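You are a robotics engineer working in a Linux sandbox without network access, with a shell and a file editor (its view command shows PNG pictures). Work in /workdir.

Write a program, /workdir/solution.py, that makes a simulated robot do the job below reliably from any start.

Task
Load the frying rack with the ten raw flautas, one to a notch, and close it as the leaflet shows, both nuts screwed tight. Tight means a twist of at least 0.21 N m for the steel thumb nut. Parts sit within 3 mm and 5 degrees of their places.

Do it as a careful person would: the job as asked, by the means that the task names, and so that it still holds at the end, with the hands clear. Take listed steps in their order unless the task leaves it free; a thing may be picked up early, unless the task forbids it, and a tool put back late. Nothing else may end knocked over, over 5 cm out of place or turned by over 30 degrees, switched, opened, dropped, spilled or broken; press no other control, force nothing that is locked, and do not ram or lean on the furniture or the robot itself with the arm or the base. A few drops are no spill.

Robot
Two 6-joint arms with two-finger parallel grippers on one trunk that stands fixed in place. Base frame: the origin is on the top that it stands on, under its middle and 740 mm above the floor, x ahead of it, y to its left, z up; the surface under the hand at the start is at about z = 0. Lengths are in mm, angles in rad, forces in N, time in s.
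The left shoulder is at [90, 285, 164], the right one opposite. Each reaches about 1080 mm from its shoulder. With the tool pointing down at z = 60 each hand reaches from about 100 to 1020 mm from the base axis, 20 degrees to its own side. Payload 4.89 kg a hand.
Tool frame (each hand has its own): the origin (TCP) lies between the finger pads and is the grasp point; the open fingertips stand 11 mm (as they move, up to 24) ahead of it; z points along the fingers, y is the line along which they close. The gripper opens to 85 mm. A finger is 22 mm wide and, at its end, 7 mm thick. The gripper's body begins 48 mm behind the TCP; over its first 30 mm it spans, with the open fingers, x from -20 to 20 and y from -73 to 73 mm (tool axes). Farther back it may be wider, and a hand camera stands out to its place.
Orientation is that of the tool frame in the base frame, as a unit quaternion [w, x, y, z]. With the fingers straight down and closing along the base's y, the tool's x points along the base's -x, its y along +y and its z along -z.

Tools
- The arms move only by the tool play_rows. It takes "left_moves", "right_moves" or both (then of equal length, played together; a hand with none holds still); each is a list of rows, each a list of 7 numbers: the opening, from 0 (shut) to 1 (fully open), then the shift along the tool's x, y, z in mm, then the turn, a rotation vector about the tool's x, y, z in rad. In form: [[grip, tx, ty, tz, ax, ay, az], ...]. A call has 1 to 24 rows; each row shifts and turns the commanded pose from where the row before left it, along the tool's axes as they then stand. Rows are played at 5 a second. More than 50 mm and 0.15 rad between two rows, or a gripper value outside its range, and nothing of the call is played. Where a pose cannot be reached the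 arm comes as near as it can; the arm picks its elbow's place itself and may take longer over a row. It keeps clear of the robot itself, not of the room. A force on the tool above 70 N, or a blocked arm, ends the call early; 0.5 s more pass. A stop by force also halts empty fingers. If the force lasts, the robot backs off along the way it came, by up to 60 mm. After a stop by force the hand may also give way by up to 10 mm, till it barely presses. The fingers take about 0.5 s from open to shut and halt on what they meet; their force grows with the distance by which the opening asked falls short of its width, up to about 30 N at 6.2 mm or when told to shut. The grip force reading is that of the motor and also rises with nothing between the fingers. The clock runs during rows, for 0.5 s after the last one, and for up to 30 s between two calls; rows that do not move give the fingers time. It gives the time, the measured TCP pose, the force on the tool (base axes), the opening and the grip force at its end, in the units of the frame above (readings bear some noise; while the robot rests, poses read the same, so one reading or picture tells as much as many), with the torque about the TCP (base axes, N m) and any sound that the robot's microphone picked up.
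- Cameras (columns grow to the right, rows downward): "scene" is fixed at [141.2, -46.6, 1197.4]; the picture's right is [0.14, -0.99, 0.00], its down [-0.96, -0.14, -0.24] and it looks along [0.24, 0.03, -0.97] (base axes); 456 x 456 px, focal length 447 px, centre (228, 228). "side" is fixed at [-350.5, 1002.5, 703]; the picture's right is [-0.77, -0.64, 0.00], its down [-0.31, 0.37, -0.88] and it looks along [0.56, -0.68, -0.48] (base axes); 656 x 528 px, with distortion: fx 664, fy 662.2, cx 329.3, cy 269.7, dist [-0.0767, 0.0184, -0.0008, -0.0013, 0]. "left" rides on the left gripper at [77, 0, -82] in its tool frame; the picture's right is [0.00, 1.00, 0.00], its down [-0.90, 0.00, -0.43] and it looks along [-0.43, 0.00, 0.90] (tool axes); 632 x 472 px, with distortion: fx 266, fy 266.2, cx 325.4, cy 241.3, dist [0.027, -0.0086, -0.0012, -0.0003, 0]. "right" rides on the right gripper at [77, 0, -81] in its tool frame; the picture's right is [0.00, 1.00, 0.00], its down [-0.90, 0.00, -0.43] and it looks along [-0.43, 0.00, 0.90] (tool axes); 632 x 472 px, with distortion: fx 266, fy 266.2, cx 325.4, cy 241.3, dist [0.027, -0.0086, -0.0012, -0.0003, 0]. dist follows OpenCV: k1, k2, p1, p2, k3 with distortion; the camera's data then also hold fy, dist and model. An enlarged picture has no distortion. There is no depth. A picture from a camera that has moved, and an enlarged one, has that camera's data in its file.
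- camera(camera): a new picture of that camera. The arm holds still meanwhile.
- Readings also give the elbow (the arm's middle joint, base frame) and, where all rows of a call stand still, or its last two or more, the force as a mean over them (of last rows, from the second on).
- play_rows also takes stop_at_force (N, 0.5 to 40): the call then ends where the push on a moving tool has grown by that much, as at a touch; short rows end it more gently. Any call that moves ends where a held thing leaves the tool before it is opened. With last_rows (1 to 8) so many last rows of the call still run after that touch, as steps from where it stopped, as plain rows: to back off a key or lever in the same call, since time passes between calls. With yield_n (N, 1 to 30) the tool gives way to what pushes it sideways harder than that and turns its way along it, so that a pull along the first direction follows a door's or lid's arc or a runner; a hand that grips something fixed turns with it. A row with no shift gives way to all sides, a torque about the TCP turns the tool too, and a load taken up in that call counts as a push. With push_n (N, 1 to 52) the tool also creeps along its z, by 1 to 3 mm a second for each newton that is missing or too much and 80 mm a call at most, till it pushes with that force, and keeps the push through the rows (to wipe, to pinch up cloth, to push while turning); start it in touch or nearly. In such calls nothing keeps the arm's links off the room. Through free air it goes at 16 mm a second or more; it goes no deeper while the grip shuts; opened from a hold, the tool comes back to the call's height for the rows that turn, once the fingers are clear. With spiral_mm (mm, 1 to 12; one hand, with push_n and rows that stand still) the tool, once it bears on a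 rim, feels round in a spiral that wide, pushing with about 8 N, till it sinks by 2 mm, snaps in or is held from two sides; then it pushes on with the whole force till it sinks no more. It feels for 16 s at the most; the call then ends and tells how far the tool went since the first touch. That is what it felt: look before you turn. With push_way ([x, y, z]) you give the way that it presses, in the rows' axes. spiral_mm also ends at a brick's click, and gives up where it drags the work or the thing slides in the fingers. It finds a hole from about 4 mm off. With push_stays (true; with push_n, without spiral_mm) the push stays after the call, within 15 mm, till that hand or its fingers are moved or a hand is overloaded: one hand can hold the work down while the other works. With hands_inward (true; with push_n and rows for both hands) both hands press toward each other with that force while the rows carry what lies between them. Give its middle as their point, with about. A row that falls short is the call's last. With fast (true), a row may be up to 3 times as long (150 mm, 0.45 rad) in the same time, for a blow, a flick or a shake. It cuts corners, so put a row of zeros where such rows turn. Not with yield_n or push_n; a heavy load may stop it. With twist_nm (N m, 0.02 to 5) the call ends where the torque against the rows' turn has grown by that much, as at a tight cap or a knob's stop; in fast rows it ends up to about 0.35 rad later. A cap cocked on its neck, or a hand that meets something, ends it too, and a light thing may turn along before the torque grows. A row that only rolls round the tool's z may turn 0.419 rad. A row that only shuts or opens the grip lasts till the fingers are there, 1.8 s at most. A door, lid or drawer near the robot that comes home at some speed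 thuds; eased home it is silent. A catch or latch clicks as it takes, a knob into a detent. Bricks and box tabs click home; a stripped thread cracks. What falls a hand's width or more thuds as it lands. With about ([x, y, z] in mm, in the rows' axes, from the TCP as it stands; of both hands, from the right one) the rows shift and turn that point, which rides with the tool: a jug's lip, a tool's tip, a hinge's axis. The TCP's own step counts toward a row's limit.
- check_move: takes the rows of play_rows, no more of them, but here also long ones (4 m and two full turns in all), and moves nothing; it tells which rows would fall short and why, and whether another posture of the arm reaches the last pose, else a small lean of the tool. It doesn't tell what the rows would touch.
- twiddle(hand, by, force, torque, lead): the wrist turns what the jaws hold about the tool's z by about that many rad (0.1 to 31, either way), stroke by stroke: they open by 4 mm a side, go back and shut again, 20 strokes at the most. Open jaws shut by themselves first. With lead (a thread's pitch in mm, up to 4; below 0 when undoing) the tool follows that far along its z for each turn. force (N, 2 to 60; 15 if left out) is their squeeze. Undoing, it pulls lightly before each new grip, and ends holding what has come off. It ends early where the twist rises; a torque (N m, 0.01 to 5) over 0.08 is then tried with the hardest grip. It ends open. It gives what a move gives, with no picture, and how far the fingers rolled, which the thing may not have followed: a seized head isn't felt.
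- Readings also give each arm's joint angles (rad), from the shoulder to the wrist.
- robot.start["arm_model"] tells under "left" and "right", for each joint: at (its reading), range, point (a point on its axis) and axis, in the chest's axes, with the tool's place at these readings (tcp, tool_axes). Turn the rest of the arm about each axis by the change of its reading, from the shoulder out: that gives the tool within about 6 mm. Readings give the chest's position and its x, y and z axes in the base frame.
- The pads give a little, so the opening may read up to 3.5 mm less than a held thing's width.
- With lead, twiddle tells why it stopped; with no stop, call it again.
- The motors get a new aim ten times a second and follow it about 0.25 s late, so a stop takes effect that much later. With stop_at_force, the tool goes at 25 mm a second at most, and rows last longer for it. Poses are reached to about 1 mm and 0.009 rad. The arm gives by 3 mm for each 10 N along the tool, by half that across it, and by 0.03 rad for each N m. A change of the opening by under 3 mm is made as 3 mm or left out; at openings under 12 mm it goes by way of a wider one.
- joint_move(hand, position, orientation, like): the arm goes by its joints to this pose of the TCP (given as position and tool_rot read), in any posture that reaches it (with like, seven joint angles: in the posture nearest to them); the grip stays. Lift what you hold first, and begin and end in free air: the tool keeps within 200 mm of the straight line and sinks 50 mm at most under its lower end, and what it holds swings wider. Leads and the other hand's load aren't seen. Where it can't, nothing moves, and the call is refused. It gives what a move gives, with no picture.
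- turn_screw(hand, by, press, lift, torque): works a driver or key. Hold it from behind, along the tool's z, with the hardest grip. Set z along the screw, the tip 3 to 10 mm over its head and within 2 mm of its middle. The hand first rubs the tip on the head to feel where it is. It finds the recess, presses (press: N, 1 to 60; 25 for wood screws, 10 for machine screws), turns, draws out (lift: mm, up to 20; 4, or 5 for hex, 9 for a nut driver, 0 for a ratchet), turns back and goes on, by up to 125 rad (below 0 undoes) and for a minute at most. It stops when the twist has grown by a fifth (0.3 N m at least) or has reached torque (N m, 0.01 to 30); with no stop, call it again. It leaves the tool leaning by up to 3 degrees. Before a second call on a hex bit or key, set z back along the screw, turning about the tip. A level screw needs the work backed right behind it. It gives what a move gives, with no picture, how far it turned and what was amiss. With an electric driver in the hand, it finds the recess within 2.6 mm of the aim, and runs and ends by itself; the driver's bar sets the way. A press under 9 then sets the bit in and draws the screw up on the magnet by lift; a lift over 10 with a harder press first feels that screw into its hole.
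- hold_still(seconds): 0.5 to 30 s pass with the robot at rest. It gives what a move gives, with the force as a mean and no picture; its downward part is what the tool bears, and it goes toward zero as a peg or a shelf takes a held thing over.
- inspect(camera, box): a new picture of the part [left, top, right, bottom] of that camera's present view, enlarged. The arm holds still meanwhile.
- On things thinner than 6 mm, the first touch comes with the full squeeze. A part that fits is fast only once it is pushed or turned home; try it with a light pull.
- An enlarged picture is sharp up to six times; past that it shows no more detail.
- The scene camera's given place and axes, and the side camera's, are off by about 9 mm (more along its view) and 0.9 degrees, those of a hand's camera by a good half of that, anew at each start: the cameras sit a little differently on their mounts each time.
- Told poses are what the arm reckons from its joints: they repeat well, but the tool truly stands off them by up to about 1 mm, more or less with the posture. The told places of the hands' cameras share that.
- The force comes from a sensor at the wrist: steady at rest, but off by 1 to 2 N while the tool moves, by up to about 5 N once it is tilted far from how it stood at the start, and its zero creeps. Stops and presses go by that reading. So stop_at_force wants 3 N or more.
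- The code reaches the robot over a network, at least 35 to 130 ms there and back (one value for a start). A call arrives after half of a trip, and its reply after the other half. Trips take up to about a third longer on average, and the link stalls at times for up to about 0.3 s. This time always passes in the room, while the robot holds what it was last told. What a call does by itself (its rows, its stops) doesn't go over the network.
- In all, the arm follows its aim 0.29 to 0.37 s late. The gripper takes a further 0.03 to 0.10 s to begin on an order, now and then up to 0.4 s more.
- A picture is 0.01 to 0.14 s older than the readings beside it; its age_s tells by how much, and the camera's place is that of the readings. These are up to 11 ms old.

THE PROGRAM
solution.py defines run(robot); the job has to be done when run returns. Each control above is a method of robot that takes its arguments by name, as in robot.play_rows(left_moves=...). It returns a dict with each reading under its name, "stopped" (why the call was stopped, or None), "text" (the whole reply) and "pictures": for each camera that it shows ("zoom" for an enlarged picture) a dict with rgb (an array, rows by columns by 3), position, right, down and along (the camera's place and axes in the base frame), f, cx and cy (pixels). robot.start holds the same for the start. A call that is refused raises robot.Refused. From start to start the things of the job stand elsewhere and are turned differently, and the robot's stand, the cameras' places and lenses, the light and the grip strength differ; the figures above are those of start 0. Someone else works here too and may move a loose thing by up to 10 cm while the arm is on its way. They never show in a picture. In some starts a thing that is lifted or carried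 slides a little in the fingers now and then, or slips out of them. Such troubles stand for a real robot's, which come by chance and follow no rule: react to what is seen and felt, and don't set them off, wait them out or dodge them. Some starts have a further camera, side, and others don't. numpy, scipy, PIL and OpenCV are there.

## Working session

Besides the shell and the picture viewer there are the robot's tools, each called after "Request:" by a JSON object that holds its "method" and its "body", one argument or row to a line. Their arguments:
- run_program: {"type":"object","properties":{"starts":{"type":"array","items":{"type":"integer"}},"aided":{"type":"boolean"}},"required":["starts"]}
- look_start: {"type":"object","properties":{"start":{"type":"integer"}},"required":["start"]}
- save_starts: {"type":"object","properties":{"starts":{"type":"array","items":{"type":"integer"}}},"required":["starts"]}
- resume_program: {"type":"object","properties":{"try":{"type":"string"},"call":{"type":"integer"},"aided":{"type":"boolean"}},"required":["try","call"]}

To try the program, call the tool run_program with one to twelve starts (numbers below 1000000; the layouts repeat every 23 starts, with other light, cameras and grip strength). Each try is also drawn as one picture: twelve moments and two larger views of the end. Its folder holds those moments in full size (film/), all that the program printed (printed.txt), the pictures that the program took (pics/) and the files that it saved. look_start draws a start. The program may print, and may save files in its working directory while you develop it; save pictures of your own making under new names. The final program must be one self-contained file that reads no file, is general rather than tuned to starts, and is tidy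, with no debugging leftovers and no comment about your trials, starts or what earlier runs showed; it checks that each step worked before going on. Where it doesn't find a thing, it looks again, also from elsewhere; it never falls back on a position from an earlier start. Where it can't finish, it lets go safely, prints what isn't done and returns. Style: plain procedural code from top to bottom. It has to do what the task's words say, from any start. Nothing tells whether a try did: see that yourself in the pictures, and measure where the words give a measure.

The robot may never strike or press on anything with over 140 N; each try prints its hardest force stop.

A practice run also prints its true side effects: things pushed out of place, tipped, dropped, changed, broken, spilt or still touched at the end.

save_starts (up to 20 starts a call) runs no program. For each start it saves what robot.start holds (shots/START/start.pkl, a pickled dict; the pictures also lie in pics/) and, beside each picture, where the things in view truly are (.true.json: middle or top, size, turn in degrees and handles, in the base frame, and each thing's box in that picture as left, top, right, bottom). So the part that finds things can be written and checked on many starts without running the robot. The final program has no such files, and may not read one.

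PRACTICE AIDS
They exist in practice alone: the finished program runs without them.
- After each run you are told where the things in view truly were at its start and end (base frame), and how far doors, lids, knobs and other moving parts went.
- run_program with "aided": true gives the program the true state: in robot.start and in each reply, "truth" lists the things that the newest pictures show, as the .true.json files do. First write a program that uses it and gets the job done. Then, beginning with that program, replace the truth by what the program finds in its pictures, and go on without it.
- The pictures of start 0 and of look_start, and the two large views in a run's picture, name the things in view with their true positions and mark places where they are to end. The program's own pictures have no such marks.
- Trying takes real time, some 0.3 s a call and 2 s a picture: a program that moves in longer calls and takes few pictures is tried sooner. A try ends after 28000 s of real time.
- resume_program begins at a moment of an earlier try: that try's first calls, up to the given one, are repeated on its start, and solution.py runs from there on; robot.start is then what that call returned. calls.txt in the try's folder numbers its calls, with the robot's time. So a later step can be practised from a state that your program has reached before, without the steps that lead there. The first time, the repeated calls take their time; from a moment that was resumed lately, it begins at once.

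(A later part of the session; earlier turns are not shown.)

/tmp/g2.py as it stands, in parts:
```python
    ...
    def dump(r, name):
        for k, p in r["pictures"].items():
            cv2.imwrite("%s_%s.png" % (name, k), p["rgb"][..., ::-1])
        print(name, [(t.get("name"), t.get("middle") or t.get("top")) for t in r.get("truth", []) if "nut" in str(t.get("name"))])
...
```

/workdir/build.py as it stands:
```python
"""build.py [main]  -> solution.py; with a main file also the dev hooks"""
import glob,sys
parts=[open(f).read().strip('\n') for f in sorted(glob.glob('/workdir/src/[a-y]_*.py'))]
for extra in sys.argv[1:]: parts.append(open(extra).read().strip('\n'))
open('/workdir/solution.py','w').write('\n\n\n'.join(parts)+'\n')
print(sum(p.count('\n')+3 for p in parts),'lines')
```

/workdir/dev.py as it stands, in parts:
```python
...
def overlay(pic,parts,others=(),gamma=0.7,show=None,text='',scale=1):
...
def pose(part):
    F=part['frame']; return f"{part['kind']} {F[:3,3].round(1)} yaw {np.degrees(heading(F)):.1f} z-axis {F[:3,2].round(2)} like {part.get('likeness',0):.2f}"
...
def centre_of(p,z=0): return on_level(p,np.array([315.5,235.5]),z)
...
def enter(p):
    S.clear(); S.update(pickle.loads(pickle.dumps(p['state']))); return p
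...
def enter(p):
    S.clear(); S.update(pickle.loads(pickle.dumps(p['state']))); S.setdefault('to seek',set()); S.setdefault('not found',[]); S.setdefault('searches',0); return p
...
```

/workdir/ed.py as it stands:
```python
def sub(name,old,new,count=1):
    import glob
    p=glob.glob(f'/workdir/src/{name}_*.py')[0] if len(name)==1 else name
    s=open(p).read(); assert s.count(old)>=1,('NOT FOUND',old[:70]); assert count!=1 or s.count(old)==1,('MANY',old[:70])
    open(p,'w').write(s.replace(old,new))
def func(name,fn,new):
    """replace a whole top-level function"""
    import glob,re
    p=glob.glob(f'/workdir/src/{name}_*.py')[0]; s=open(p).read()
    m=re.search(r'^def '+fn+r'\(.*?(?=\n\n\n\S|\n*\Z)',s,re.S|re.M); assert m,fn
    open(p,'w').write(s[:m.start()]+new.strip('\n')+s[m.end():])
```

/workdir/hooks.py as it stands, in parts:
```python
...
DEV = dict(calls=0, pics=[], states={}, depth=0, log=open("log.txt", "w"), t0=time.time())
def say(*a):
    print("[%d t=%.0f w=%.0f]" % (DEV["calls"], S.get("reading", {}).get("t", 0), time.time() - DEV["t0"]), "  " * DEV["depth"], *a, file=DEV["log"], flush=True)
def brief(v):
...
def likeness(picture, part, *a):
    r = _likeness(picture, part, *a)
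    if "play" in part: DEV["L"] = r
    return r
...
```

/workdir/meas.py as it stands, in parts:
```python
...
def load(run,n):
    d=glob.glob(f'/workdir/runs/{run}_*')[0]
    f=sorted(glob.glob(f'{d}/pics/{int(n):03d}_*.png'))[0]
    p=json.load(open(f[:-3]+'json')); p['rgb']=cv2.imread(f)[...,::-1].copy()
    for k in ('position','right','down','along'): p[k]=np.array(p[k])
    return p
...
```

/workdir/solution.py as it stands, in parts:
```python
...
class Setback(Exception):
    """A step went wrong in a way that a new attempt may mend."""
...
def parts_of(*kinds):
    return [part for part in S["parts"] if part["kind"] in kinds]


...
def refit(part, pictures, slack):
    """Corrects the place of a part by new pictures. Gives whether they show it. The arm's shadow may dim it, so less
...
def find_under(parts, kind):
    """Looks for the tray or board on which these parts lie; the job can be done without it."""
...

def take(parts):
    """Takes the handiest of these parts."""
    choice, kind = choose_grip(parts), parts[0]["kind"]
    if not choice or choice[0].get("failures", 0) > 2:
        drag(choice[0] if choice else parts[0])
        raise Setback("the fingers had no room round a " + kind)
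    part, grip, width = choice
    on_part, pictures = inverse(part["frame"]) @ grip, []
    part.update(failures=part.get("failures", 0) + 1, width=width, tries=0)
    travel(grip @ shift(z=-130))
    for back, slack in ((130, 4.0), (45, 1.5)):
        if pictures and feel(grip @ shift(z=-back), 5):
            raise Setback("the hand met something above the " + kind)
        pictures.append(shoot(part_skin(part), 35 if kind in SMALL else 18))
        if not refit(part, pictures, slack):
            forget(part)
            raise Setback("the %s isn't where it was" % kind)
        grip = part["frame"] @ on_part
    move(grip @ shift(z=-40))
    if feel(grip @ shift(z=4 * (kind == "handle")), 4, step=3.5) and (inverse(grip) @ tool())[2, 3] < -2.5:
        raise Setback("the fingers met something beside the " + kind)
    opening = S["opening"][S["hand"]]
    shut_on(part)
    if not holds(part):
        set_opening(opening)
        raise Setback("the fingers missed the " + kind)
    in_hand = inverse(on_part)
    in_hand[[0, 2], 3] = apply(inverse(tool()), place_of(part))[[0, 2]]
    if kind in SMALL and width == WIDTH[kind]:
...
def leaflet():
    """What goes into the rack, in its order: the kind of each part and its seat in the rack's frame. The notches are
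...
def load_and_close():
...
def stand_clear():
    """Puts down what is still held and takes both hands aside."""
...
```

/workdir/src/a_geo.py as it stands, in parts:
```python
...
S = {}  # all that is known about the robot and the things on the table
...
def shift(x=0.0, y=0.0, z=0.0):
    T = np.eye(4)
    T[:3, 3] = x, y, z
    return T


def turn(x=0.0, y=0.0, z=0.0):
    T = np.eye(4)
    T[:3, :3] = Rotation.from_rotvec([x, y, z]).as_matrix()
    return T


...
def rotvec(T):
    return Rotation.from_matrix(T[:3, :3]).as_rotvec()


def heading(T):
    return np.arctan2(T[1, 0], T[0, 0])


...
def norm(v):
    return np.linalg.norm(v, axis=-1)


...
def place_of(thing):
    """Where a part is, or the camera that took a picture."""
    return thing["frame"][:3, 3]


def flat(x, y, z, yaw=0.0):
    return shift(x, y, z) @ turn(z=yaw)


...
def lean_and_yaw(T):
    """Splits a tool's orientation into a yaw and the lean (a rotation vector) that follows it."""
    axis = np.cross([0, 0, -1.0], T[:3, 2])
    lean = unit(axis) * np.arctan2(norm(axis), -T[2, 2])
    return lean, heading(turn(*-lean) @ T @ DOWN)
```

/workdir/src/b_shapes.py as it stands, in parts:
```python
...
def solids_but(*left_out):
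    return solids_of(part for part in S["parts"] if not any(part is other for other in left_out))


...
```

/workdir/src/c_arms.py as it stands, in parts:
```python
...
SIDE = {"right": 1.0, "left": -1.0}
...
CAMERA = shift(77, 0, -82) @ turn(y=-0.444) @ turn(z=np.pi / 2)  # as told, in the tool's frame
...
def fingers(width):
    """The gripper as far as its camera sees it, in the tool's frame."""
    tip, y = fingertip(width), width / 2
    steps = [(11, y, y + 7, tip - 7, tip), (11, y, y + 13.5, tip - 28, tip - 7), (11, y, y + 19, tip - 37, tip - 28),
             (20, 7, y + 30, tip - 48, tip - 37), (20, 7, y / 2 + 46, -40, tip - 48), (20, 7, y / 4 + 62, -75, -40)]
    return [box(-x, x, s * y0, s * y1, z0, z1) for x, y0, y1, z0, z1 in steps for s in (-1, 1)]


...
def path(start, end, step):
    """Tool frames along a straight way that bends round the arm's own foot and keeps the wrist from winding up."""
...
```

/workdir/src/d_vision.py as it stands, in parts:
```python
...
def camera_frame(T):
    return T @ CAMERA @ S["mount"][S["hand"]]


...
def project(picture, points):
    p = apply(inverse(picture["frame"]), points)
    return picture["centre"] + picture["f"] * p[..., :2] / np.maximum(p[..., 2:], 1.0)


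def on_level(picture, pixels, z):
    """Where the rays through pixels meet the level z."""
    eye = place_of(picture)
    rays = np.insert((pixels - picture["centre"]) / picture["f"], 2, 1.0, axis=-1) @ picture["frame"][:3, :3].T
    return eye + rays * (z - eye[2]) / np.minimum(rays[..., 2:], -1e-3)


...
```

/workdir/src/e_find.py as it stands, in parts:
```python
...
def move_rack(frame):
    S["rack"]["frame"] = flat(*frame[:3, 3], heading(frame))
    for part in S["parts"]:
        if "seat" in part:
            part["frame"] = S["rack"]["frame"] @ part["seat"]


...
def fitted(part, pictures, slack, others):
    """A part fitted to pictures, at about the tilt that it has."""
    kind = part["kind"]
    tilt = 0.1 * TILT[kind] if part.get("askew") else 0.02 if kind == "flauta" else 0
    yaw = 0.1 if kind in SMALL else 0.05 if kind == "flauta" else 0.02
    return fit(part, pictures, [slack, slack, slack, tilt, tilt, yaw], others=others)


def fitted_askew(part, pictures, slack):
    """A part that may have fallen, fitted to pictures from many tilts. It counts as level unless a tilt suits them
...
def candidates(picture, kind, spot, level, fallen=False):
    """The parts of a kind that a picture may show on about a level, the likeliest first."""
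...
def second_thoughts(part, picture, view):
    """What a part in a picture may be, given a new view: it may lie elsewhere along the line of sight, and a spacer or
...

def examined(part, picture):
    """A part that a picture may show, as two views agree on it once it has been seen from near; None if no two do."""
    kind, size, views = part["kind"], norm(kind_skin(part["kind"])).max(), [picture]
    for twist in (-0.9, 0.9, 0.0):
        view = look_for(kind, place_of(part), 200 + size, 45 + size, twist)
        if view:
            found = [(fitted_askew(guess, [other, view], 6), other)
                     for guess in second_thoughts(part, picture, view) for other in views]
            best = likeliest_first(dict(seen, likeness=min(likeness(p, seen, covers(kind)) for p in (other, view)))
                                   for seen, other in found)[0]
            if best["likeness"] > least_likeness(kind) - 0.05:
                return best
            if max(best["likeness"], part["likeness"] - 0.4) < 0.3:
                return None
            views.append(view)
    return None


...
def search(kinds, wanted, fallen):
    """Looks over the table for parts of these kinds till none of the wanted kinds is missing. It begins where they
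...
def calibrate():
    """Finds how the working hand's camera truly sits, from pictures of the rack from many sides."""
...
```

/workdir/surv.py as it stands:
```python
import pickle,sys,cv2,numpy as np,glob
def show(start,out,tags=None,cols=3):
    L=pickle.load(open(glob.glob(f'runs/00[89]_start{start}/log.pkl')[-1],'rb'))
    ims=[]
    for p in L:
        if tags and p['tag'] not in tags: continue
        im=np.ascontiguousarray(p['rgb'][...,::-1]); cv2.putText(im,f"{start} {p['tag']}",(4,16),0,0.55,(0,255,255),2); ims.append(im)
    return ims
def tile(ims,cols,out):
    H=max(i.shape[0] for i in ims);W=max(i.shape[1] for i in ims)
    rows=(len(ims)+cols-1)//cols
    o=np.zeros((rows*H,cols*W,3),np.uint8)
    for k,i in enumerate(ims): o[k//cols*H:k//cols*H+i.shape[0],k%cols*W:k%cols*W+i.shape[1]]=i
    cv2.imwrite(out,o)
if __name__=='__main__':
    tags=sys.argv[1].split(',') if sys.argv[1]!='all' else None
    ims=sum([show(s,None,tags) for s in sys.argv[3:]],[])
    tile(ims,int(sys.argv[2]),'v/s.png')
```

```bash
cd /workdir; mkdir -p /tmp/nuts; cat > nutset.py <<'E'
import glob,re,pickle,os,sys
for d in sorted(glob.glob('runs/0[2-5]*_start*')):
    if not os.path.exists(d+'/log.pkl') or int(d[5:8])<32: continue
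    pairs=re.findall(r'refit -> (\w+) \[pic(\d+), pic(\d+)\] nut',open(d+'/log.txt').read())
    if not pairs: continue
    c='/tmp/cache/'+d.split('/')[-1]
    if os.path.exists(c+'/states.pkl'):
        get=lambda i: pickle.load(open(f'{c}/{i}.pkl','rb'))
    else:
        pics=pickle.load(open(d+'/log.pkl','rb'))[0]; get=lambda i: pics[i]
    for ok,a,b in pairs:
        pickle.dump((get(int(a)),get(int(b))),open('/tmp/nuts/%s_%s.pkl'%(d.split('/')[-1],a),'wb'))
    pics=None
E
time python3 nutset.py; ls /tmp/nuts | wc -l
cat > nutway.py <<'E'
exec(open('dev.py').read())
rows=[]
for f in sorted(glob.glob('/tmp/nuts/*.pkl')):
    pics=list(pickle.load(open(f,'rb')))
    for p in pics: p['rgb']=cv2.imdecode(p.pop('png'),1)
    enter(pics[1])
    c=on_level(pics[1],np.array([315.5,235.5]),12)
    nuts=[q for q in S['parts'] if q['kind']=='nut' and 'seat' not in q]
    part=min(nuts,key=lambda q: norm(project(pics[1],place_of(q))-[315,235]))
    if abs(part['frame'][2,2])<0.8: continue
    o=solids_but(part)
    flip=dict(part,frame=part['frame']@shift(z=-8)@turn(x=np.pi))
    r=[fitted(q,pp,s,o) for pp,s in ((pics[:1],4.0),(pics,1.5)) for q in (part,flip)]
    print(f[10:-4],'z%.2f'%part['frame'][2,2],'askew' if part.get('askew') else '     ',' '.join('%.2f'%q['likeness'] for q in r),place_of(r[2]).round(1),flush=True)
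E
time python3 nutway.py > nutway.txt; wc -l nutway.txt; grep "z-" nutway.txt; echo; grep -v "z-" nutway.txt | awk '{n=($3=="askew")?4:3; print $(n+3)-$(n+2), $0}' | sort -g | tail -15
```

```text
255
221 nutway.txt
044_start232_141 z-1.00       0.91 0.57 0.89 0.26 [ 399.2 -517.5    5.7]
044_start235_132 z-1.00       0.92 0.53 0.92 0.51 [ 234.7 -631.1    6.2]
047_start252_145 z-1.00       0.73 0.64 0.72 0.62 [ 188.5 -376.     5.4]

-0.31 036_start201_122 z1.00       0.94 0.61 0.79 0.48 [ 117.  -246.4   13.7]
-0.31 036_start204_137 z1.00       0.94 0.53 0.81 0.50 [ 299.8 -509.5   14.4]
-0.31 038_start207_116 z1.00       0.89 0.53 0.82 0.51 [ 201.6 -421.8   13.4]
-0.31 041_start212_131 z1.00       0.93 0.61 0.81 0.50 [ 176.3 -307.4   14. ]
-0.31 048_start254_79 z1.00       0.83 0.49 0.79 0.48 [ 228.3 -464.1   22.5]
-0.31 048_start254_92 z1.00       0.82 0.49 0.76 0.45 [ 349.7 -134.5   13.2]
-0.29 041_start209_132 z1.00       0.94 0.61 0.84 0.55 [ 300.1 -459.8   13.9]
-0.29 048_start254_82 z1.00       0.82 0.46 0.72 0.43 [ 324.9 -134.4   12.4]
-0.28 038_start208_151 z1.00       0.94 0.63 0.75 0.47 [ 239.5 -415.3   19.7]
-0.28 044_start237_110 z1.00       0.92 0.59 0.77 0.49 [ 131.5 -281.1   13.8]
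-0.25 042_start223_125 z1.00       0.67 0.44 0.59 0.34 [ 203.4 -487.9   16. ]
-0.25 047_start250_131 z1.00       0.93 0.60 0.79 0.54 [ 297.3 -477.1   13.3]
-0.23 038_start215_123 z1.00       0.65 0.43 0.51 0.28 [ 212.7 -452.8   17.2]
-0.22 041_start210_132 z1.00       0.93 0.64 0.48 0.26 [ 227.2 -390.1   23.3]
-0.18 046_start238_23 z1.00       0.67 0.48 0.47 0.29 [ 212.7 -452.9   17. ]
real	0m13.616s
user	0m2.099s
sys	0m2.030s

real	2m24.110s
user	2m5.863s
sys	0m3.575s
```

```bash
cd /workdir; ls runs/058_start266/pics | sort -n | head -40 | tr '\n' ' '; cat > n266.py <<'E'
exec(open('dev.py').read())
import json,re
D='runs/058_start266/pics/'
def pic(n,width=85.):
    z=json.load(open(D+'%03d_zoom.json'%n)); rgb=cv2.imread(D+'%03d_zoom.png'%n)[...,::-1].copy()
    axes=Rotation.from_matrix(np.column_stack([z["right"],z["down"],z["along"]]))
    R=turn(*axes.as_rotvec())@turn(*-rotvec(CAMERA))
    T=shift(*np.array(z['position'])-R[:3,:3]@[77,0,-81.4])@R
    hands=[dict(s,frame=T@s["frame"],half=s["half"]+1) for s in fingers(width)]
    return dict(rgb=rgb,tool=T,frame=camera_frame(T),f=z['f'],hands=hands,centre=np.array([z['cx'],z['cy']])-0.5,n=n)
ns=sorted(int(re.search(r'/(\d+)_zoom',f).group(1)) for f in glob.glob(D+'*_zoom.png'))
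S.update(hand='right',held=None,parts=[],rack=dict(kind='base',frame=shift(340,20)),floor={},mount={h:np.eye(4) for h in SIDE})
S.update({"to confirm": [], "to seek": set(), "last seen": {}, "not found": [], "searches": 0, "rack is": "lost"})
p=pic(ns[0]); c=candidates(p,'base',np.array([340.,20,0]),0); print([pose(q) for q in c[:2]])
move_rack(flat(*place_of(c[0])[:2],0,heading(c[0]['frame']))); S['parts'].append(S['rack'])
it=iter(ns[1:])
go_if_clear=lambda g: True
shoulder=lambda: np.array([90,-285,164.])
shoot=lambda *a: pic(next(it))
calibrate(); print(S['mount']['right'],pose(S['rack']),S['floor'])
pickle.dump(dict(S),open('/tmp/s266.pkl','wb'))
for n in (1166,1168,1178,1182,1187,1189,1194,1206,1208):
    p=pic(n); print(n,p['tool'][:3,3],lean_and_yaw(p['tool']),centre_of(p,14))
E
python3 n266.py
```

```text
000_left.json 000_left.png 000_right.json 000_right.png 000_scene.json 000_scene.png 000_side.json 000_side.png 006_zoom.json 006_zoom.png 011_zoom.json 011_zoom.png 016_zoom.json 016_zoom.png 020_zoom.json 020_zoom.png 025_zoom.json 025_zoom.png 030_zoom.json 030_zoom.png 035_zoom.json 035_zoom.png 040_zoom.json 040_zoom.png 045_zoom.json 045_zoom.png 049_zoom.json 049_zoom.png 055_zoom.json 055_zoom.png 060_zoom.json 060_zoom.png 065_zoom.json 065_zoom.png 070_zoom.json 070_zoom.png 075_zoom.json 075_zoom.png 080_zoom.json 080_zoom.png ['base [321.5 -41.5   9.8] yaw 7.5 z-axis [0. 0. 1.] like 0.80', 'base [310.  -43.    9.6] yaw 7.4 z-axis [0. 0. 1.] like 0.65']
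[[ 1.   -0.02 -0.    2.48]
 [ 0.02  1.    0.01  1.22]
 [ 0.   -0.01  1.    7.7 ]
 [ 0.    0.    0.    1.  ]] base [321.1 -36.1   0.3] yaw 6.6 z-axis [0. 0. 1.] like 0.00 {'right': np.float64(0.27704909089764046)}
1166 [ 262.2  -534.33  143.88] (array([-0.04,  0.49,  0.  ]), np.float64(0.09033799673664439)) [ 193.09 -541.68   14.  ]
1168 [ 221.74 -537.54   69.36] (array([-0.04,  0.49,  0.  ]), np.float64(0.09080810035200827)) [ 194.38 -540.98   14.  ]
1178 [ 279.28 -564.48  309.53] (array([0.14, 0.2 , 0.  ]), np.float64(-0.5785849709907538)) [ 240.99 -536.53   14.  ]
1182 [ 199.47 -620.99  118.08] (array([ 0.52, -0.02,  0.  ]), np.float64(-1.5938307994759446)) [ 204.08 -540.46   14.  ]
1187 [ 248.03 -538.84  152.9 ] (array([-0.01,  0.3 ,  0.  ]), np.float64(0.027288361021603275)) [ 203.17 -539.46   14.  ]
1189 [ 222.19 -539.05   69.93] (array([-0.01,  0.3 ,  0.  ]), np.float64(0.026559376977564143)) [ 202.19 -539.58   14.  ]
1194 [ 239.41 -538.24  122.17] (array([-0.01,  0.32,  0.  ]), np.float64(0.02659125698595635)) [ 267.67 -540.53   14.  ]
1206 [ 324.84 -184.38  161.47] (array([-0., -0., -0.]), np.float64(0.2600950652233333)) [ 323.53 -184.95   14.  ]
1208 [ 324.83 -183.88   71.46] (array([-0., -0., -0.]), np.float64(0.25975656311959733)) [ 319.69 -185.     14.  ]
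```

```bash
cd /workdir; cat > n266b.py <<'E'
src=open('n266.py').read()
exec(src[:src.index('S.update(hand')])
S.update(pickle.load(open('/tmp/s266.pkl','rb')))
S['homes']=[]
p=pic(1178,10); v=pic(1182,10)
c=candidates(p,'nut',np.array([193.,-541,0]),0,True)
for q in c[:6]: print('cand',pose(q))
look_for=lambda *a: v
for g in second_thoughts(c[0],p,v):
    r=fitted_askew(g,[p,v],6); print('guess',pose(g),'->',pose(r),r['askew'],[round(likeness(x,r),2) for x in (p,v)])
e=examined(c[0],p); print('examined',pose(e))
ims=[]
for pair in ((1187,1189),(1206,1208)):
    pp=[pic(n,42) for n in pair]
    base=e if pair[0]==1187 else dict(kind='nut',frame=shift(325,-185,14))
    for name,part in (('as is',base),('flipped',dict(base,frame=base['frame']@shift(z=-8)@turn(x=np.pi)))):
        a=fitted(part,pp[:1],4,[]); b=fitted(a,pp,1.5,[]); print(pair,name,pose(a),'|',pose(b))
        ims+=[overlay(x,[b],text=name) for x in pp]
cv2.imwrite('o.png',tile([cv2.resize(i,None,fx=0.7,fy=0.7) for i in ims],4))
E
python3 n266b.py
```

```text
cand nut [ 200.9 -539.9   14.6] yaw -0.0 z-axis [0. 0. 1.] like 0.48
cand nut [ 343.9 -626.1   13.8] yaw -126.2 z-axis [-0.59 -0.81  0.  ] like 0.47
cand nut [ 200.4 -540.2    7.3] yaw -0.1 z-axis [-0. -0. -1.] like 0.46
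cand nut [ 353.3 -611.1   14.7] yaw -124.7 z-axis [-0.57 -0.82  0.  ] like 0.46
cand nut [ 193.8 -541.8   14.8] yaw 16.7 z-axis [0.82 0.25 0.51] like 0.38
cand nut [ 204.4 -539.    15.7] yaw -46.6 z-axis [ 0.59 -0.62  0.51] like 0.34
guess nut [ 200.9 -539.9   14.6] yaw -0.0 z-axis [0. 0. 1.] like 0.48 -> nut [ 204.1 -539.7   11.9] yaw 0.5 z-axis [-0.35  0.01  0.94] like 0.56 True [0.56, 0.62]
guess nut [ 203.8 -541.1   15.5] yaw -124.8 z-axis [-0.49 -0.71  0.51] like 0.47 -> nut [ 204.2 -539.2   11.8] yaw -129.1 z-axis [-0.28 -0.17  0.94] like 0.42 True [0.44, 0.42]
guess nut [ 203.7 -541.3   16. ] yaw -124.9 z-axis [-0.49 -0.71  0.51] like 0.47 -> nut [ 204.3 -539.3   12.8] yaw -129.5 z-axis [-0.28 -0.24  0.93] like 0.40 True [0.4, 0.42]
examined nut [ 204.1 -539.7   11.9] yaw 0.5 z-axis [-0.35  0.01  0.94] like 0.56
(1187, 1189) as is nut [ 203.6 -539.7    9.5] yaw 1.3 z-axis [-0.34 -0.01  0.94] like 0.77 | nut [ 203.4 -539.7    8.4] yaw 1.5 z-axis [-0.32 -0.01  0.95] like 0.70
(1187, 1189) flipped nut [ 203.6 -539.7    9. ] yaw 1.3 z-axis [ 0.33  0.01 -0.94] like 0.85 | nut [ 203.5 -539.7    8.2] yaw 1.3 z-axis [ 0.33  0.01 -0.94] like 0.75
(1206, 1208) as is nut [ 324.  -184.5    6.8] yaw 0.0 z-axis [0. 0. 1.] like 0.61 | nut [ 324.2 -184.4    5.5] yaw -0.1 z-axis [0. 0. 1.] like 0.59
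(1206, 1208) flipped nut [ 324.3 -184.4    5.7] yaw -0.0 z-axis [-0. -0. -1.] like 0.78 | nut [ 324.4 -184.4    5. ] yaw -0.2 z-axis [-0. -0. -1.] like 0.74Traceback (most recent call last):
  File "/workdir/n266b.py", line 19, in <module>
    cv2.imwrite('o.png',tile([cv2.resize(i,None,fx=0.7,fy=0.7) for i in ims],4))
                        ~~~~^^^^^^^^^^^^^^^^^^^^^^^^^^^^^^^^^^^^^^^^^^^^^^^^^^^
TypeError: tile() missing 1 required positional argument: 'out'
```

View /workdir/o.png

```text
The path /workdir/o.png does not exist. Please provide a valid path.
```

```bash
cd /workdir; python3 build.py; cmp solution.py clean_v1.py && echo "src = clean_v1"; rm -rf src_old13; cp -r src src_old13; grep -n "^def take\|^def drag" src/*.py; python3 - <<'E'
from ed import *
sub('f','''def take(parts):
''','''def turned_over(nut, pictures, slack):
    """Whether the pictures suit a nut better with its collar on the other side of its head; it is then noted so."""
    other = fitted(dict(nut, frame=nut["frame"] @ turn(x=np.pi)), pictures, slack, solids_but(nut))
    if other["likeness"] <= nut["likeness"]:
        return False
    nut.update(other)
    return True


def take(parts):
''')
sub('f','''            raise Setback("the %s isn't where it was" % kind)
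        grip = part["frame"] @ on_part
''','''            raise Setback("the %s isn't where it was" % kind)
        if kind == "nut" and turned_over(part, pictures, slack):
            raise Setback("the nut is the other way up")
        grip = part["frame"] @ on_part
''')
E
cat > nutway2.py <<'E'
exec(open('dev.py').read())
for f in sorted(glob.glob('/tmp/nuts/*.pkl')):
    pics=list(pickle.load(open(f,'rb')))
    for p in pics: p['rgb']=cv2.imdecode(p.pop('png'),1)
    out=[]
    for k,slack in ((0,4.0),(1,1.5)):
        enter(pics[k])
        nuts=[q for q in S['parts'] if q['kind']=='nut' and 'seat' not in q]
        part=min(nuts,key=lambda q: norm(project(pics[1],place_of(q))-[315,235]))
        ok=refit(part,pics[:k+1],slack)
        other=fitted(dict(part,frame=part['frame']@turn(x=np.pi)),pics[:k+1],slack,solids_but(part))
        out+=[part['likeness'] if ok else np.nan,other['likeness']]
    print('%.2f'%np.nanmax([out[1]-out[0],out[3]-out[2],-1]),f[10:-4],'z%.2f'%part['frame'][2,2],' '.join('%.2f'%v for v in out),flush=True)
E
python3 nutway2.py > nutway2.txt; wc -l nutway2.txt; sort -g nutway2.txt | tail -22
```

```text
1852 lines
src = clean_v1
src/f_job.py:156:def drag(part):
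src/f_job.py:180:def take(parts):
255 nutway2.txt
-0.26 042_start218_114 z1.00 0.92 0.67 0.88 0.58
-0.26 042_start220_153 z-0.00 0.86 0.55 0.80 0.54
-0.26 044_start237_110 z1.00 0.92 0.59 0.77 0.52
-0.26 044_start241_115 z1.00 0.92 0.66 0.86 0.52
-0.26 047_start244_133 z0.00 0.82 0.48 0.72 0.46
-0.26 057_start245_15 z1.00 0.93 0.64 0.77 0.51
-0.25 041_start212_138 z1.00 0.92 0.51 0.67 0.42
-0.25 047_start243_158 z0.00 0.81 0.56 0.80 0.51
-0.25 047_start250_126 z1.00 0.94 0.62 0.79 0.54
-0.25 047_start250_131 z1.00 0.93 0.60 0.79 0.54
-0.24 041_start217_106 z1.00 0.94 0.65 0.83 0.58
-0.23 042_start223_125 z1.00 0.67 0.44 0.59 0.36
-0.22 035_start173_13 z0.00 0.82 0.61 0.80 0.49
-0.22 047_start251_119 z1.00 0.94 0.67 0.69 0.47
-0.21 041_start210_132 z1.00 0.93 0.64 0.48 0.27
-0.21 047_start244_136 z0.00 0.83 0.61 0.82 0.61
-0.21 047_start251_109 z1.00 0.94 0.67 0.61 0.40
-0.20 038_start215_123 z1.00 0.64 0.44 0.51 0.30
-0.18 035_start173_26 z0.00 0.86 0.52 0.61 0.43
-0.18 046_start238_23 z1.00 0.66 0.48 0.47 0.29
-0.16 044_start235_137 z0.00 0.93 0.77 0.85 0.48
-0.08 047_start252_145 z-1.00 0.73 0.65 0.72 0.62
```

```bash
cd /workdir; cat > n266c.py <<'E'
src=open('n266.py').read()
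exec(src[:src.index('S.update(hand')])
S.update(pickle.load(open('/tmp/s266.pkl','rb')))
S['homes']=[]
ims=[]
for pair,part in (((1187,1189),dict(kind='nut',askew=True,frame=shift(204.1,-539.7,11.9)@turn(y=-0.357))),((1206,1208),dict(kind='nut',askew=False,frame=shift(325,-185,14)))):
    pp=[pic(n,42) for n in pair]
    print(refit(part,pp[:1],4.0),pose(part)); ims.append(overlay(pp[0],[part],text='as believed'))
    print(' turned over:',turned_over(part,pp[:1],4.0),pose(part)); ims.append(overlay(pp[0],[part],text='after the check'))
    print(' again:',refit(part,pp[:1],4.0),turned_over(part,pp[:1],4.0),refit(part,pp,1.5),turned_over(part,pp,1.5),pose(part))
cv2.imwrite('o.png',np.vstack([np.hstack(ims[:2]),np.hstack(ims[2:])]))
E
python3 n266c.py; sed -n 264,310p solution.py; sed -n 405,530p solution.py
```

```text
True nut [ 203.6 -539.7    9.5] yaw 0.7 z-axis [-0.34 -0.01  0.94] like 0.77
 turned over: True nut [ 203.6 -539.7    9.2] yaw 0.7 z-axis [ 0.33  0.01 -0.94] like 0.84
 again: True False True False nut [ 203.5 -539.7    8.2] yaw 0.5 z-axis [ 0.33  0.01 -0.94] like 0.75
True nut [ 324.  -184.5    6.8] yaw 0.0 z-axis [0. 0. 1.] like 0.61
 turned over: True nut [ 324.3 -184.4    5.8] yaw 0.0 z-axis [ 0. -0. -1.] like 0.77
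 again: True False True False nut [ 324.4 -184.4    5. ] yaw -0.1 z-axis [-0. -0. -1.] like 0.74
CAMERA_STAND = [rod(np.eye(4), 58, 0, 90), box(-135, 80, -35, 35, 80, 125), rod(turn(y=-0.25), 55, 100, 1200)]
RACK_ROOM = box(60, 600, -350, 400, 0, POST_TOP)


def call(name, **arguments):
    try:
        reply = getattr(S["robot"], name)(**arguments)
    except S["robot"].Refused as refusal:
        raise Setback("%s was refused: %s" % (name, refusal))
    if "left_position" in reply:
        S["reading"] = reply
    if S["held"]:
        S["held"]["frame"] = tool() @ S["held"]["in hand"]
    return reply


def reading(name):
    """A reading of the hand that is at work."""
    return np.array(S["reading"][S["hand"] + "_" + name], float)


def tool():
    return shift(*reading("position")) @ turn(*Rotation.from_quat(np.roll(reading("tool_rot"), -1)).as_rotvec())


def shoulder():
    return S["shoulders"][S["hand"]]


def posture(T):
    """The arm's swing and the wrist's roll at a tool frame, and the wrist's joints; None where it can't get there."""
    mirror = np.array([1, SIDE[S["hand"]], 1])
    along, across = T[:3, 2] * mirror, T[:3, 1] * mirror * mirror[1]
    wrist = (T[:3, 3] - shoulder()) * mirror - WRIST_TO_TCP * along
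    if norm(wrist[:2]) < WRIST_SIDE + 25:
        return None
    swing = np.arctan2(wrist[1], wrist[0]) - np.arcsin(WRIST_SIDE / norm(wrist[:2]))
    side = np.array([-np.sin(swing), np.cos(swing), 0])
    axis = unit(np.cross(along, side))
    zero = unit(side - along * (side @ along))
    roll = np.arctan2(np.cross(zero, across) @ along, zero @ across)
    joints = np.array([wrist, wrist - WRIST_OUT * axis, wrist - WRIST_OUT * axis - WRIST_SIDE * side])
    if abs(roll) > 2.95 or not 145 < norm(joints[2]) < 800:
        return None
    return swing, roll, shoulder() + joints * mirror


    stations = [aim()] + list(stations)
    return [frame for a, b in zip(stations, stations[1:]) for frame in path(a, b, step)]


def aim():
    """The tool frame that the arm was last told to take; the one that it reads strays a little from it."""
    return S["aim"].setdefault(S["hand"], tool())


def reckon(share):
    """Brings the aim nearer to the reading by a share, or onto it where the two can't belong together."""
    error = inverse(aim()) @ tool()
    if norm(error[:3, 3]) > 2.2 or norm(rotvec(error)) > 0.02:
        share = 1.0
    S["aim"][S["hand"]] = aim() @ shift(*share * error[:3, 3]) @ turn(*share * rotvec(error))


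def rows_for(frames):
    steps = [inverse(a) @ b for a, b in zip([aim()] + frames, frames)]
    grip = S["opening"][S["hand"]] / FULL_OPENING
    return [[grip, *map(float, step[:3, 3]), *map(float, rotvec(step))] for step in steps]


def play(frames, **options):
    """Moves the hand through frames, one to a row. Gives whether a force stopped it."""
    frames, stopped = frames + (frames[-1:] or [aim()]), False
    while frames and not stopped:
        batch, frames = frames[:24], frames[24:]
        way = unit(batch[-1][:3, 3] - aim()[:3, 3])
        reply = call("play_rows", **{S["hand"] + "_moves": rows_for(batch)}, **options)
        stopped, short = bool(reply["stopped"]), tool()[:3, 3] - batch[-1][:3, 3]
        S["aim"][S["hand"]] = shift(*way * (way @ short)) @ batch[-1] if stopped else batch[-1]
        if stopped:
            reckon(0.0)
        elif norm(short) > 7 or any("out of reach" in key for key in reply):
            reckon(1.0)
            raise FellShort("the arm can't get where it was sent")
    if S["held"] and not holds(S["held"]):
        raise Setback("the %s left the fingers" % S["held"]["kind"])
    return stopped


def move(*stations):
    """Moves the hand through free air, straight from station to station."""
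    for _ in range(2):
        if play(route(stations, 30.0 if S["held"] else 44.0)):
            raise Setback("the hand was stopped on its way")
        reckon(0.4)
        if norm(tool()[:3, 3] - stations[-1][:3, 3]) < 3:
            return
        stations = stations[-1:]
    raise Setback("the hand didn't get where it was sent")


def raised(T, z):
    return shift(z=max(z - T[2, 3], 0)) @ T


def passes(*stations):
    """Whether the arm, with the fingers as they now stand, gets through these tool frames clear of the robot itself.
    A check takes 24 frames of the way; they lie closest at its ends."""
    frames = route(stations, 14.0)
    picks = np.unique(np.ceil(len(frames) * np.sin(np.linspace(0, np.pi / 2, 25)) ** 2))[1:]
    rows = rows_for([frames[int(pick) - 1] for pick in picks])
    return not rows or not any("fall short" in key for key in call("check_move", **{S["hand"] + "_moves": rows}))


def reachable(*stations):
    """Whether the hand gets to these tool frames by a high way."""
    return passes(raised(aim(), 230), raised(stations[0], 230), *stations)


def clear_way(goal):
    """The stations of the lowest way to a tool frame that is clear, wherever the rack may have got to."""
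    start, solids, tight = aim(), obstacles() + [RACK_ROOM], []
    open_air = pointing([400, -300 * SIDE[S["hand"]], 330], 0)
    heights = [z for z in range(70, 440, 20) if z > min(start[2, 3], goal[2, 3], 420) - 20]
    for z, via in [(z, []) for z in heights] + [(230, [open_air])]:
        way, least = [raised(start, z), *via, raised(goal, z)], 30.0
        for T in way[:1] + [T for a, b in zip(way, way[1:]) for T in path(a, b, 35.0)]:
            least = min(least, clearance(T, S["opening"][S["hand"]], solids, loaded=True))
            if least < 0:
                break
        if least <= 15:
            tight.append((least + z / 1000, way))
        elif passes(*way, goal):
            return way + [goal]
    for _, way in sorted(tight, key=lambda entry: -entry[0]):
        if way[0][2, 3] > 200 and passes(*way, goal):
            return way + [goal]
    raise Setback("the hand has no clear way")


def travel(goal):
    """Moves the hand to a tool frame by a clear way, and by a new one from where the arm falls short."""
    with contextlib.suppress(FellShort):
        return move(*clear_way(goal))
    return move(*clear_way(goal))


def feel(goal, force, step=5.0):
    """Moves the hand to a tool frame close by, in short steps. Gives whether it met something with that force."""
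    return play(route([goal], step), stop_at_force=force)


def set_opening(width):
    S["opening"][S["hand"]] = float(width)
    call("play_rows", **{S["hand"] + "_moves": [[width / FULL_OPENING, 0, 0, 0, 0, 0, 0]] * 2})


def park(wide=False):
    """Takes the hand aside; wide swings the whole arm out of the other one's way."""
    side = SIDE[S["hand"]]
    goal = pointing([190, -820 * side, 350], -1.3 * side) if wide else pointing([430, -480 * side, 330], 0)
    if norm(tool()[:3, 3] - goal[:3, 3]) > 10:
        travel(goal)


def use(hand, wide=False):
    """Puts a hand to work, with the other one out of its way."""
    S["hand"] = "left" if hand == "right" else "right"
    park(wide)
    S["hand"] = hand


# ---------------------------------------------------------------- pictures
```

View /workdir/o.png

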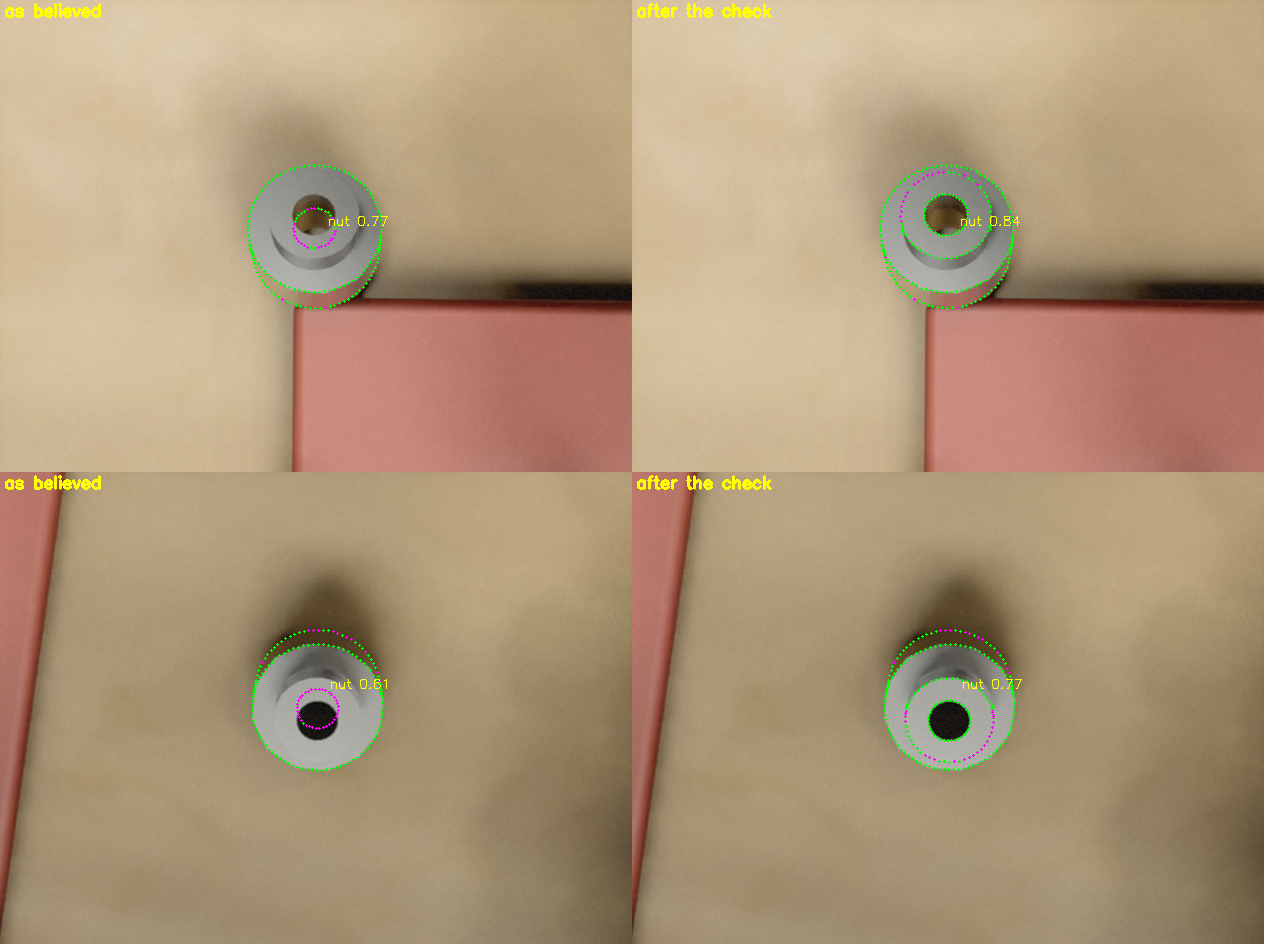

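```bash
cd /workdir; python3 - <<'E'
import pickle,numpy as np
s=pickle.load(open('/tmp/s266.pkl','rb')); st=pickle.load(open('shots/266/start.pkl','rb'))
sh={h:np.add(st["arm_model"][h]["point"][0],st["chest position"]).tolist() for h in ('right','left')}
open('/tmp/go266.py','w').write(f'''
def main(robot):
    start = robot.start
    rack = dict(kind="base", frame=flat(321.1, -36.1, 0.3, np.radians(6.6)))
    S.update(robot=robot, reading=start, hand="right", held=None, parts=[rack], rack=rack, aim={{}}, floor=dict(right=0.28, left=0.0),
             opening=dict(right=0.0, left=float(start["left_width"])), mount=dict(right=np.array({s['mount']['right'].tolist()!r}), left=np.eye(4)),
             shoulders={{h: np.array(v) for h, v in {sh!r}.items()}}, homes=[])
    S["opening"]["left"] = min(S["opening"]["left"], 85.0)
    S.update({{"to confirm": [], "to seek": {{"nut"}}, "last seen": {{"nut": np.array([215.0, -539.0])}}, "not found": [], "searches": 0, "rack is": "lost"}})
    S["lens"] = {{h: dict(rgb=np.zeros((472, 632, 3)), f=266.0, cx=325.4, cy=241.3) for h in SIDE}}
    for kind, seat in leaflet()[:-1]:
        S["parts"].append(dict(kind=kind, seat=seat, frame=rack["frame"] @ seat, tight=True, placings=1))
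    find_under([dict(frame=shift(350, -400))], "tray")
    say("tray", brief(parts_of("tray")))
    DEV["limit"] = 500
    load_and_close()
    print("done")
    stand_clear()
''')
E
python3 build.py hooks.py /tmp/go266.py; python3 -c "import ast;ast.parse(open('solution.py').read())"; cat shots/266/pics/000_scene.true.json | head -c 1500
```

```text
1980 lines
{"time_s": 0.0, "things": [{"name": "rack base", "centre": [322.0, -37.0, 59.0], "size": [280.0, 124.0, 117.0], "yaw": -173.0, "tilt": 0, "foot_top_z": [0.0, 117.0], "box": [199, 181, 285, 292]}, {"name": "raw flauta", "centre": [288.0, 325.0, 20.0], "size": [24.0, 23.0, 132.0], "yaw": -92.0, "tilt": 90, "foot_top_z": [8.0, 31.0], "box": [102, 265, 124, 318]}, {"name": "raw flauta", "centre": [286.0, 278.0, 20.0], "size": [24.0, 23.0, 132.0], "yaw": -92.0, "tilt": 90, "foot_top_z": [8.0, 31.0], "box": [120, 260, 141, 313]}, {"name": "raw flauta", "centre": [285.0, 231.0, 20.0], "size": [24.0, 23.0, 132.0], "yaw": -92.0, "tilt": 90, "foot_top_z": [8.0, 31.0], "box": [137, 254, 159, 307]}, {"name": "raw flauta", "centre": [283.0, 184.0, 20.0], "size": [24.0, 23.0, 132.0], "yaw": -92.0, "tilt": 90, "foot_top_z": [8.0, 31.0], "box": [155, 249, 177, 302]}, {"name": "raw flauta", "centre": [282.0, 137.0, 20.0], "size": [24.0, 23.0, 132.0], "yaw": -92.0, "tilt": 90, "foot_top_z": [8.0, 31.0], "box": [172, 244, 195, 296]}, {"name": "dark spacer", "centre": [195.0, -323.0, 15.0], "size": [22.0, 22.0, 30.0], "yaw": -151.0, "tilt": 0, "foot_top_z": [0.0, 30.0], "box": [353, 238, 365, 249]}, {"name": "dark spacer", "centre": [220.0, -175.0, 15.0], "size": [22.0, 22.0, 30.0], "yaw": 152.0, "tilt": 0, "foot_top_z": [0.0, 30.0], "box": [298, 247, 309, 258]}, {"name": "raw flauta", "centre": [438.0, 320.0, 20.0], "size": [24.0,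 23.0, 132.0], "yaw": -92.0, "tilt": 90, "foot_top_z": [8.0, 31.0
```

Request:
{"method": "resume_program", "body": {
  "try": "058_start266",
  "call": 1111
}}

```text
start 266: the program ran to its end; ended at 2366 s after 96 calls; force stops 0; side effects: none; picture: runs/060_start266/film.png
truly, at the start (base frame, mm): rack base middle [322.0, -37.0, 59.0], turned -173.0 degrees; raw flauta middle [288.0, 325.0, 20.0], turned -92.0 degrees; raw flauta middle [286.0, 278.0, 20.0], turned -92.0 degrees; raw flauta middle [285.0, 231.0, 20.0], turned -92.0 degrees; raw flauta middle [283.0, 184.0, 20.0], turned -92.0 degrees; raw flauta middle [282.0, 137.0, 20.0], turned -92.0 degrees; dark spacer middle [195.0, -323.0, 15.0], turned -151.0 degrees; dark spacer middle [220.0, -175.0, 15.0], turned 152.0 degrees; raw flauta middle [438.0, 320.0, 20.0], turned -92.0 degrees; raw flauta middle [436.0, 273.0, 20.0], turned -92.0 degrees; raw flauta middle [435.0, 226.0, 20.0], turned -92.0 degrees; raw flauta middle [433.0, 179.0, 20.0], turned -92.0 degrees; raw flauta middle [432.0, 132.0, 20.0], turned -92.0 degrees; dark spacer middle [238.0, -361.0, 23.0], turned -90.0 degrees; dark spacer middle [184.0, -408.0, 15.0], turned -24.0 degrees; notched tier middle [315.0, -395.0, 31.0], turned -90.0 degrees
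truly, at the end (base frame, mm): rack base middle [321.0, -37.0, 59.0], turned -173.0 degrees; raw flauta middle [281.0, -43.0, 26.0], turned -173.0 degrees; raw flauta middle [363.0, -32.0, 26.0], turned -175.0 degrees; raw flauta middle [321.0, -37.0, 26.0], turned -173.0 degrees; raw flauta middle [401.0, -27.0, 64.0], turned -173.0 degrees; raw flauta middle [361.0, -32.0, 64.0], turned -174.0 degrees; dark spacer middle [443.0, -23.0, 29.0], turned -144.0 degrees; dark spacer middle [200.0, -51.0, 29.0], turned 161.0 degrees; raw flauta middle [402.0, -28.0, 26.0], turned -173.0 degrees; raw flauta middle [241.0, -46.0, 64.0], turned -173.0 degrees; raw flauta middle [282.0, -42.0, 64.0], turned -173.0 degrees; raw flauta middle [321.0, -36.0, 64.0], turned -173.0 degrees; raw flauta middle [241.0, -48.0, 26.0], turned -173.0 degrees; dark spacer middle [200.0, -52.0, 67.0], turned -71.0 degrees; dark spacer middle [442.0, -23.0, 67.0], turned 13.0 degrees; notched tier middle [321.0, -38.0, 55.0], turned 7.0 degrees
done
```

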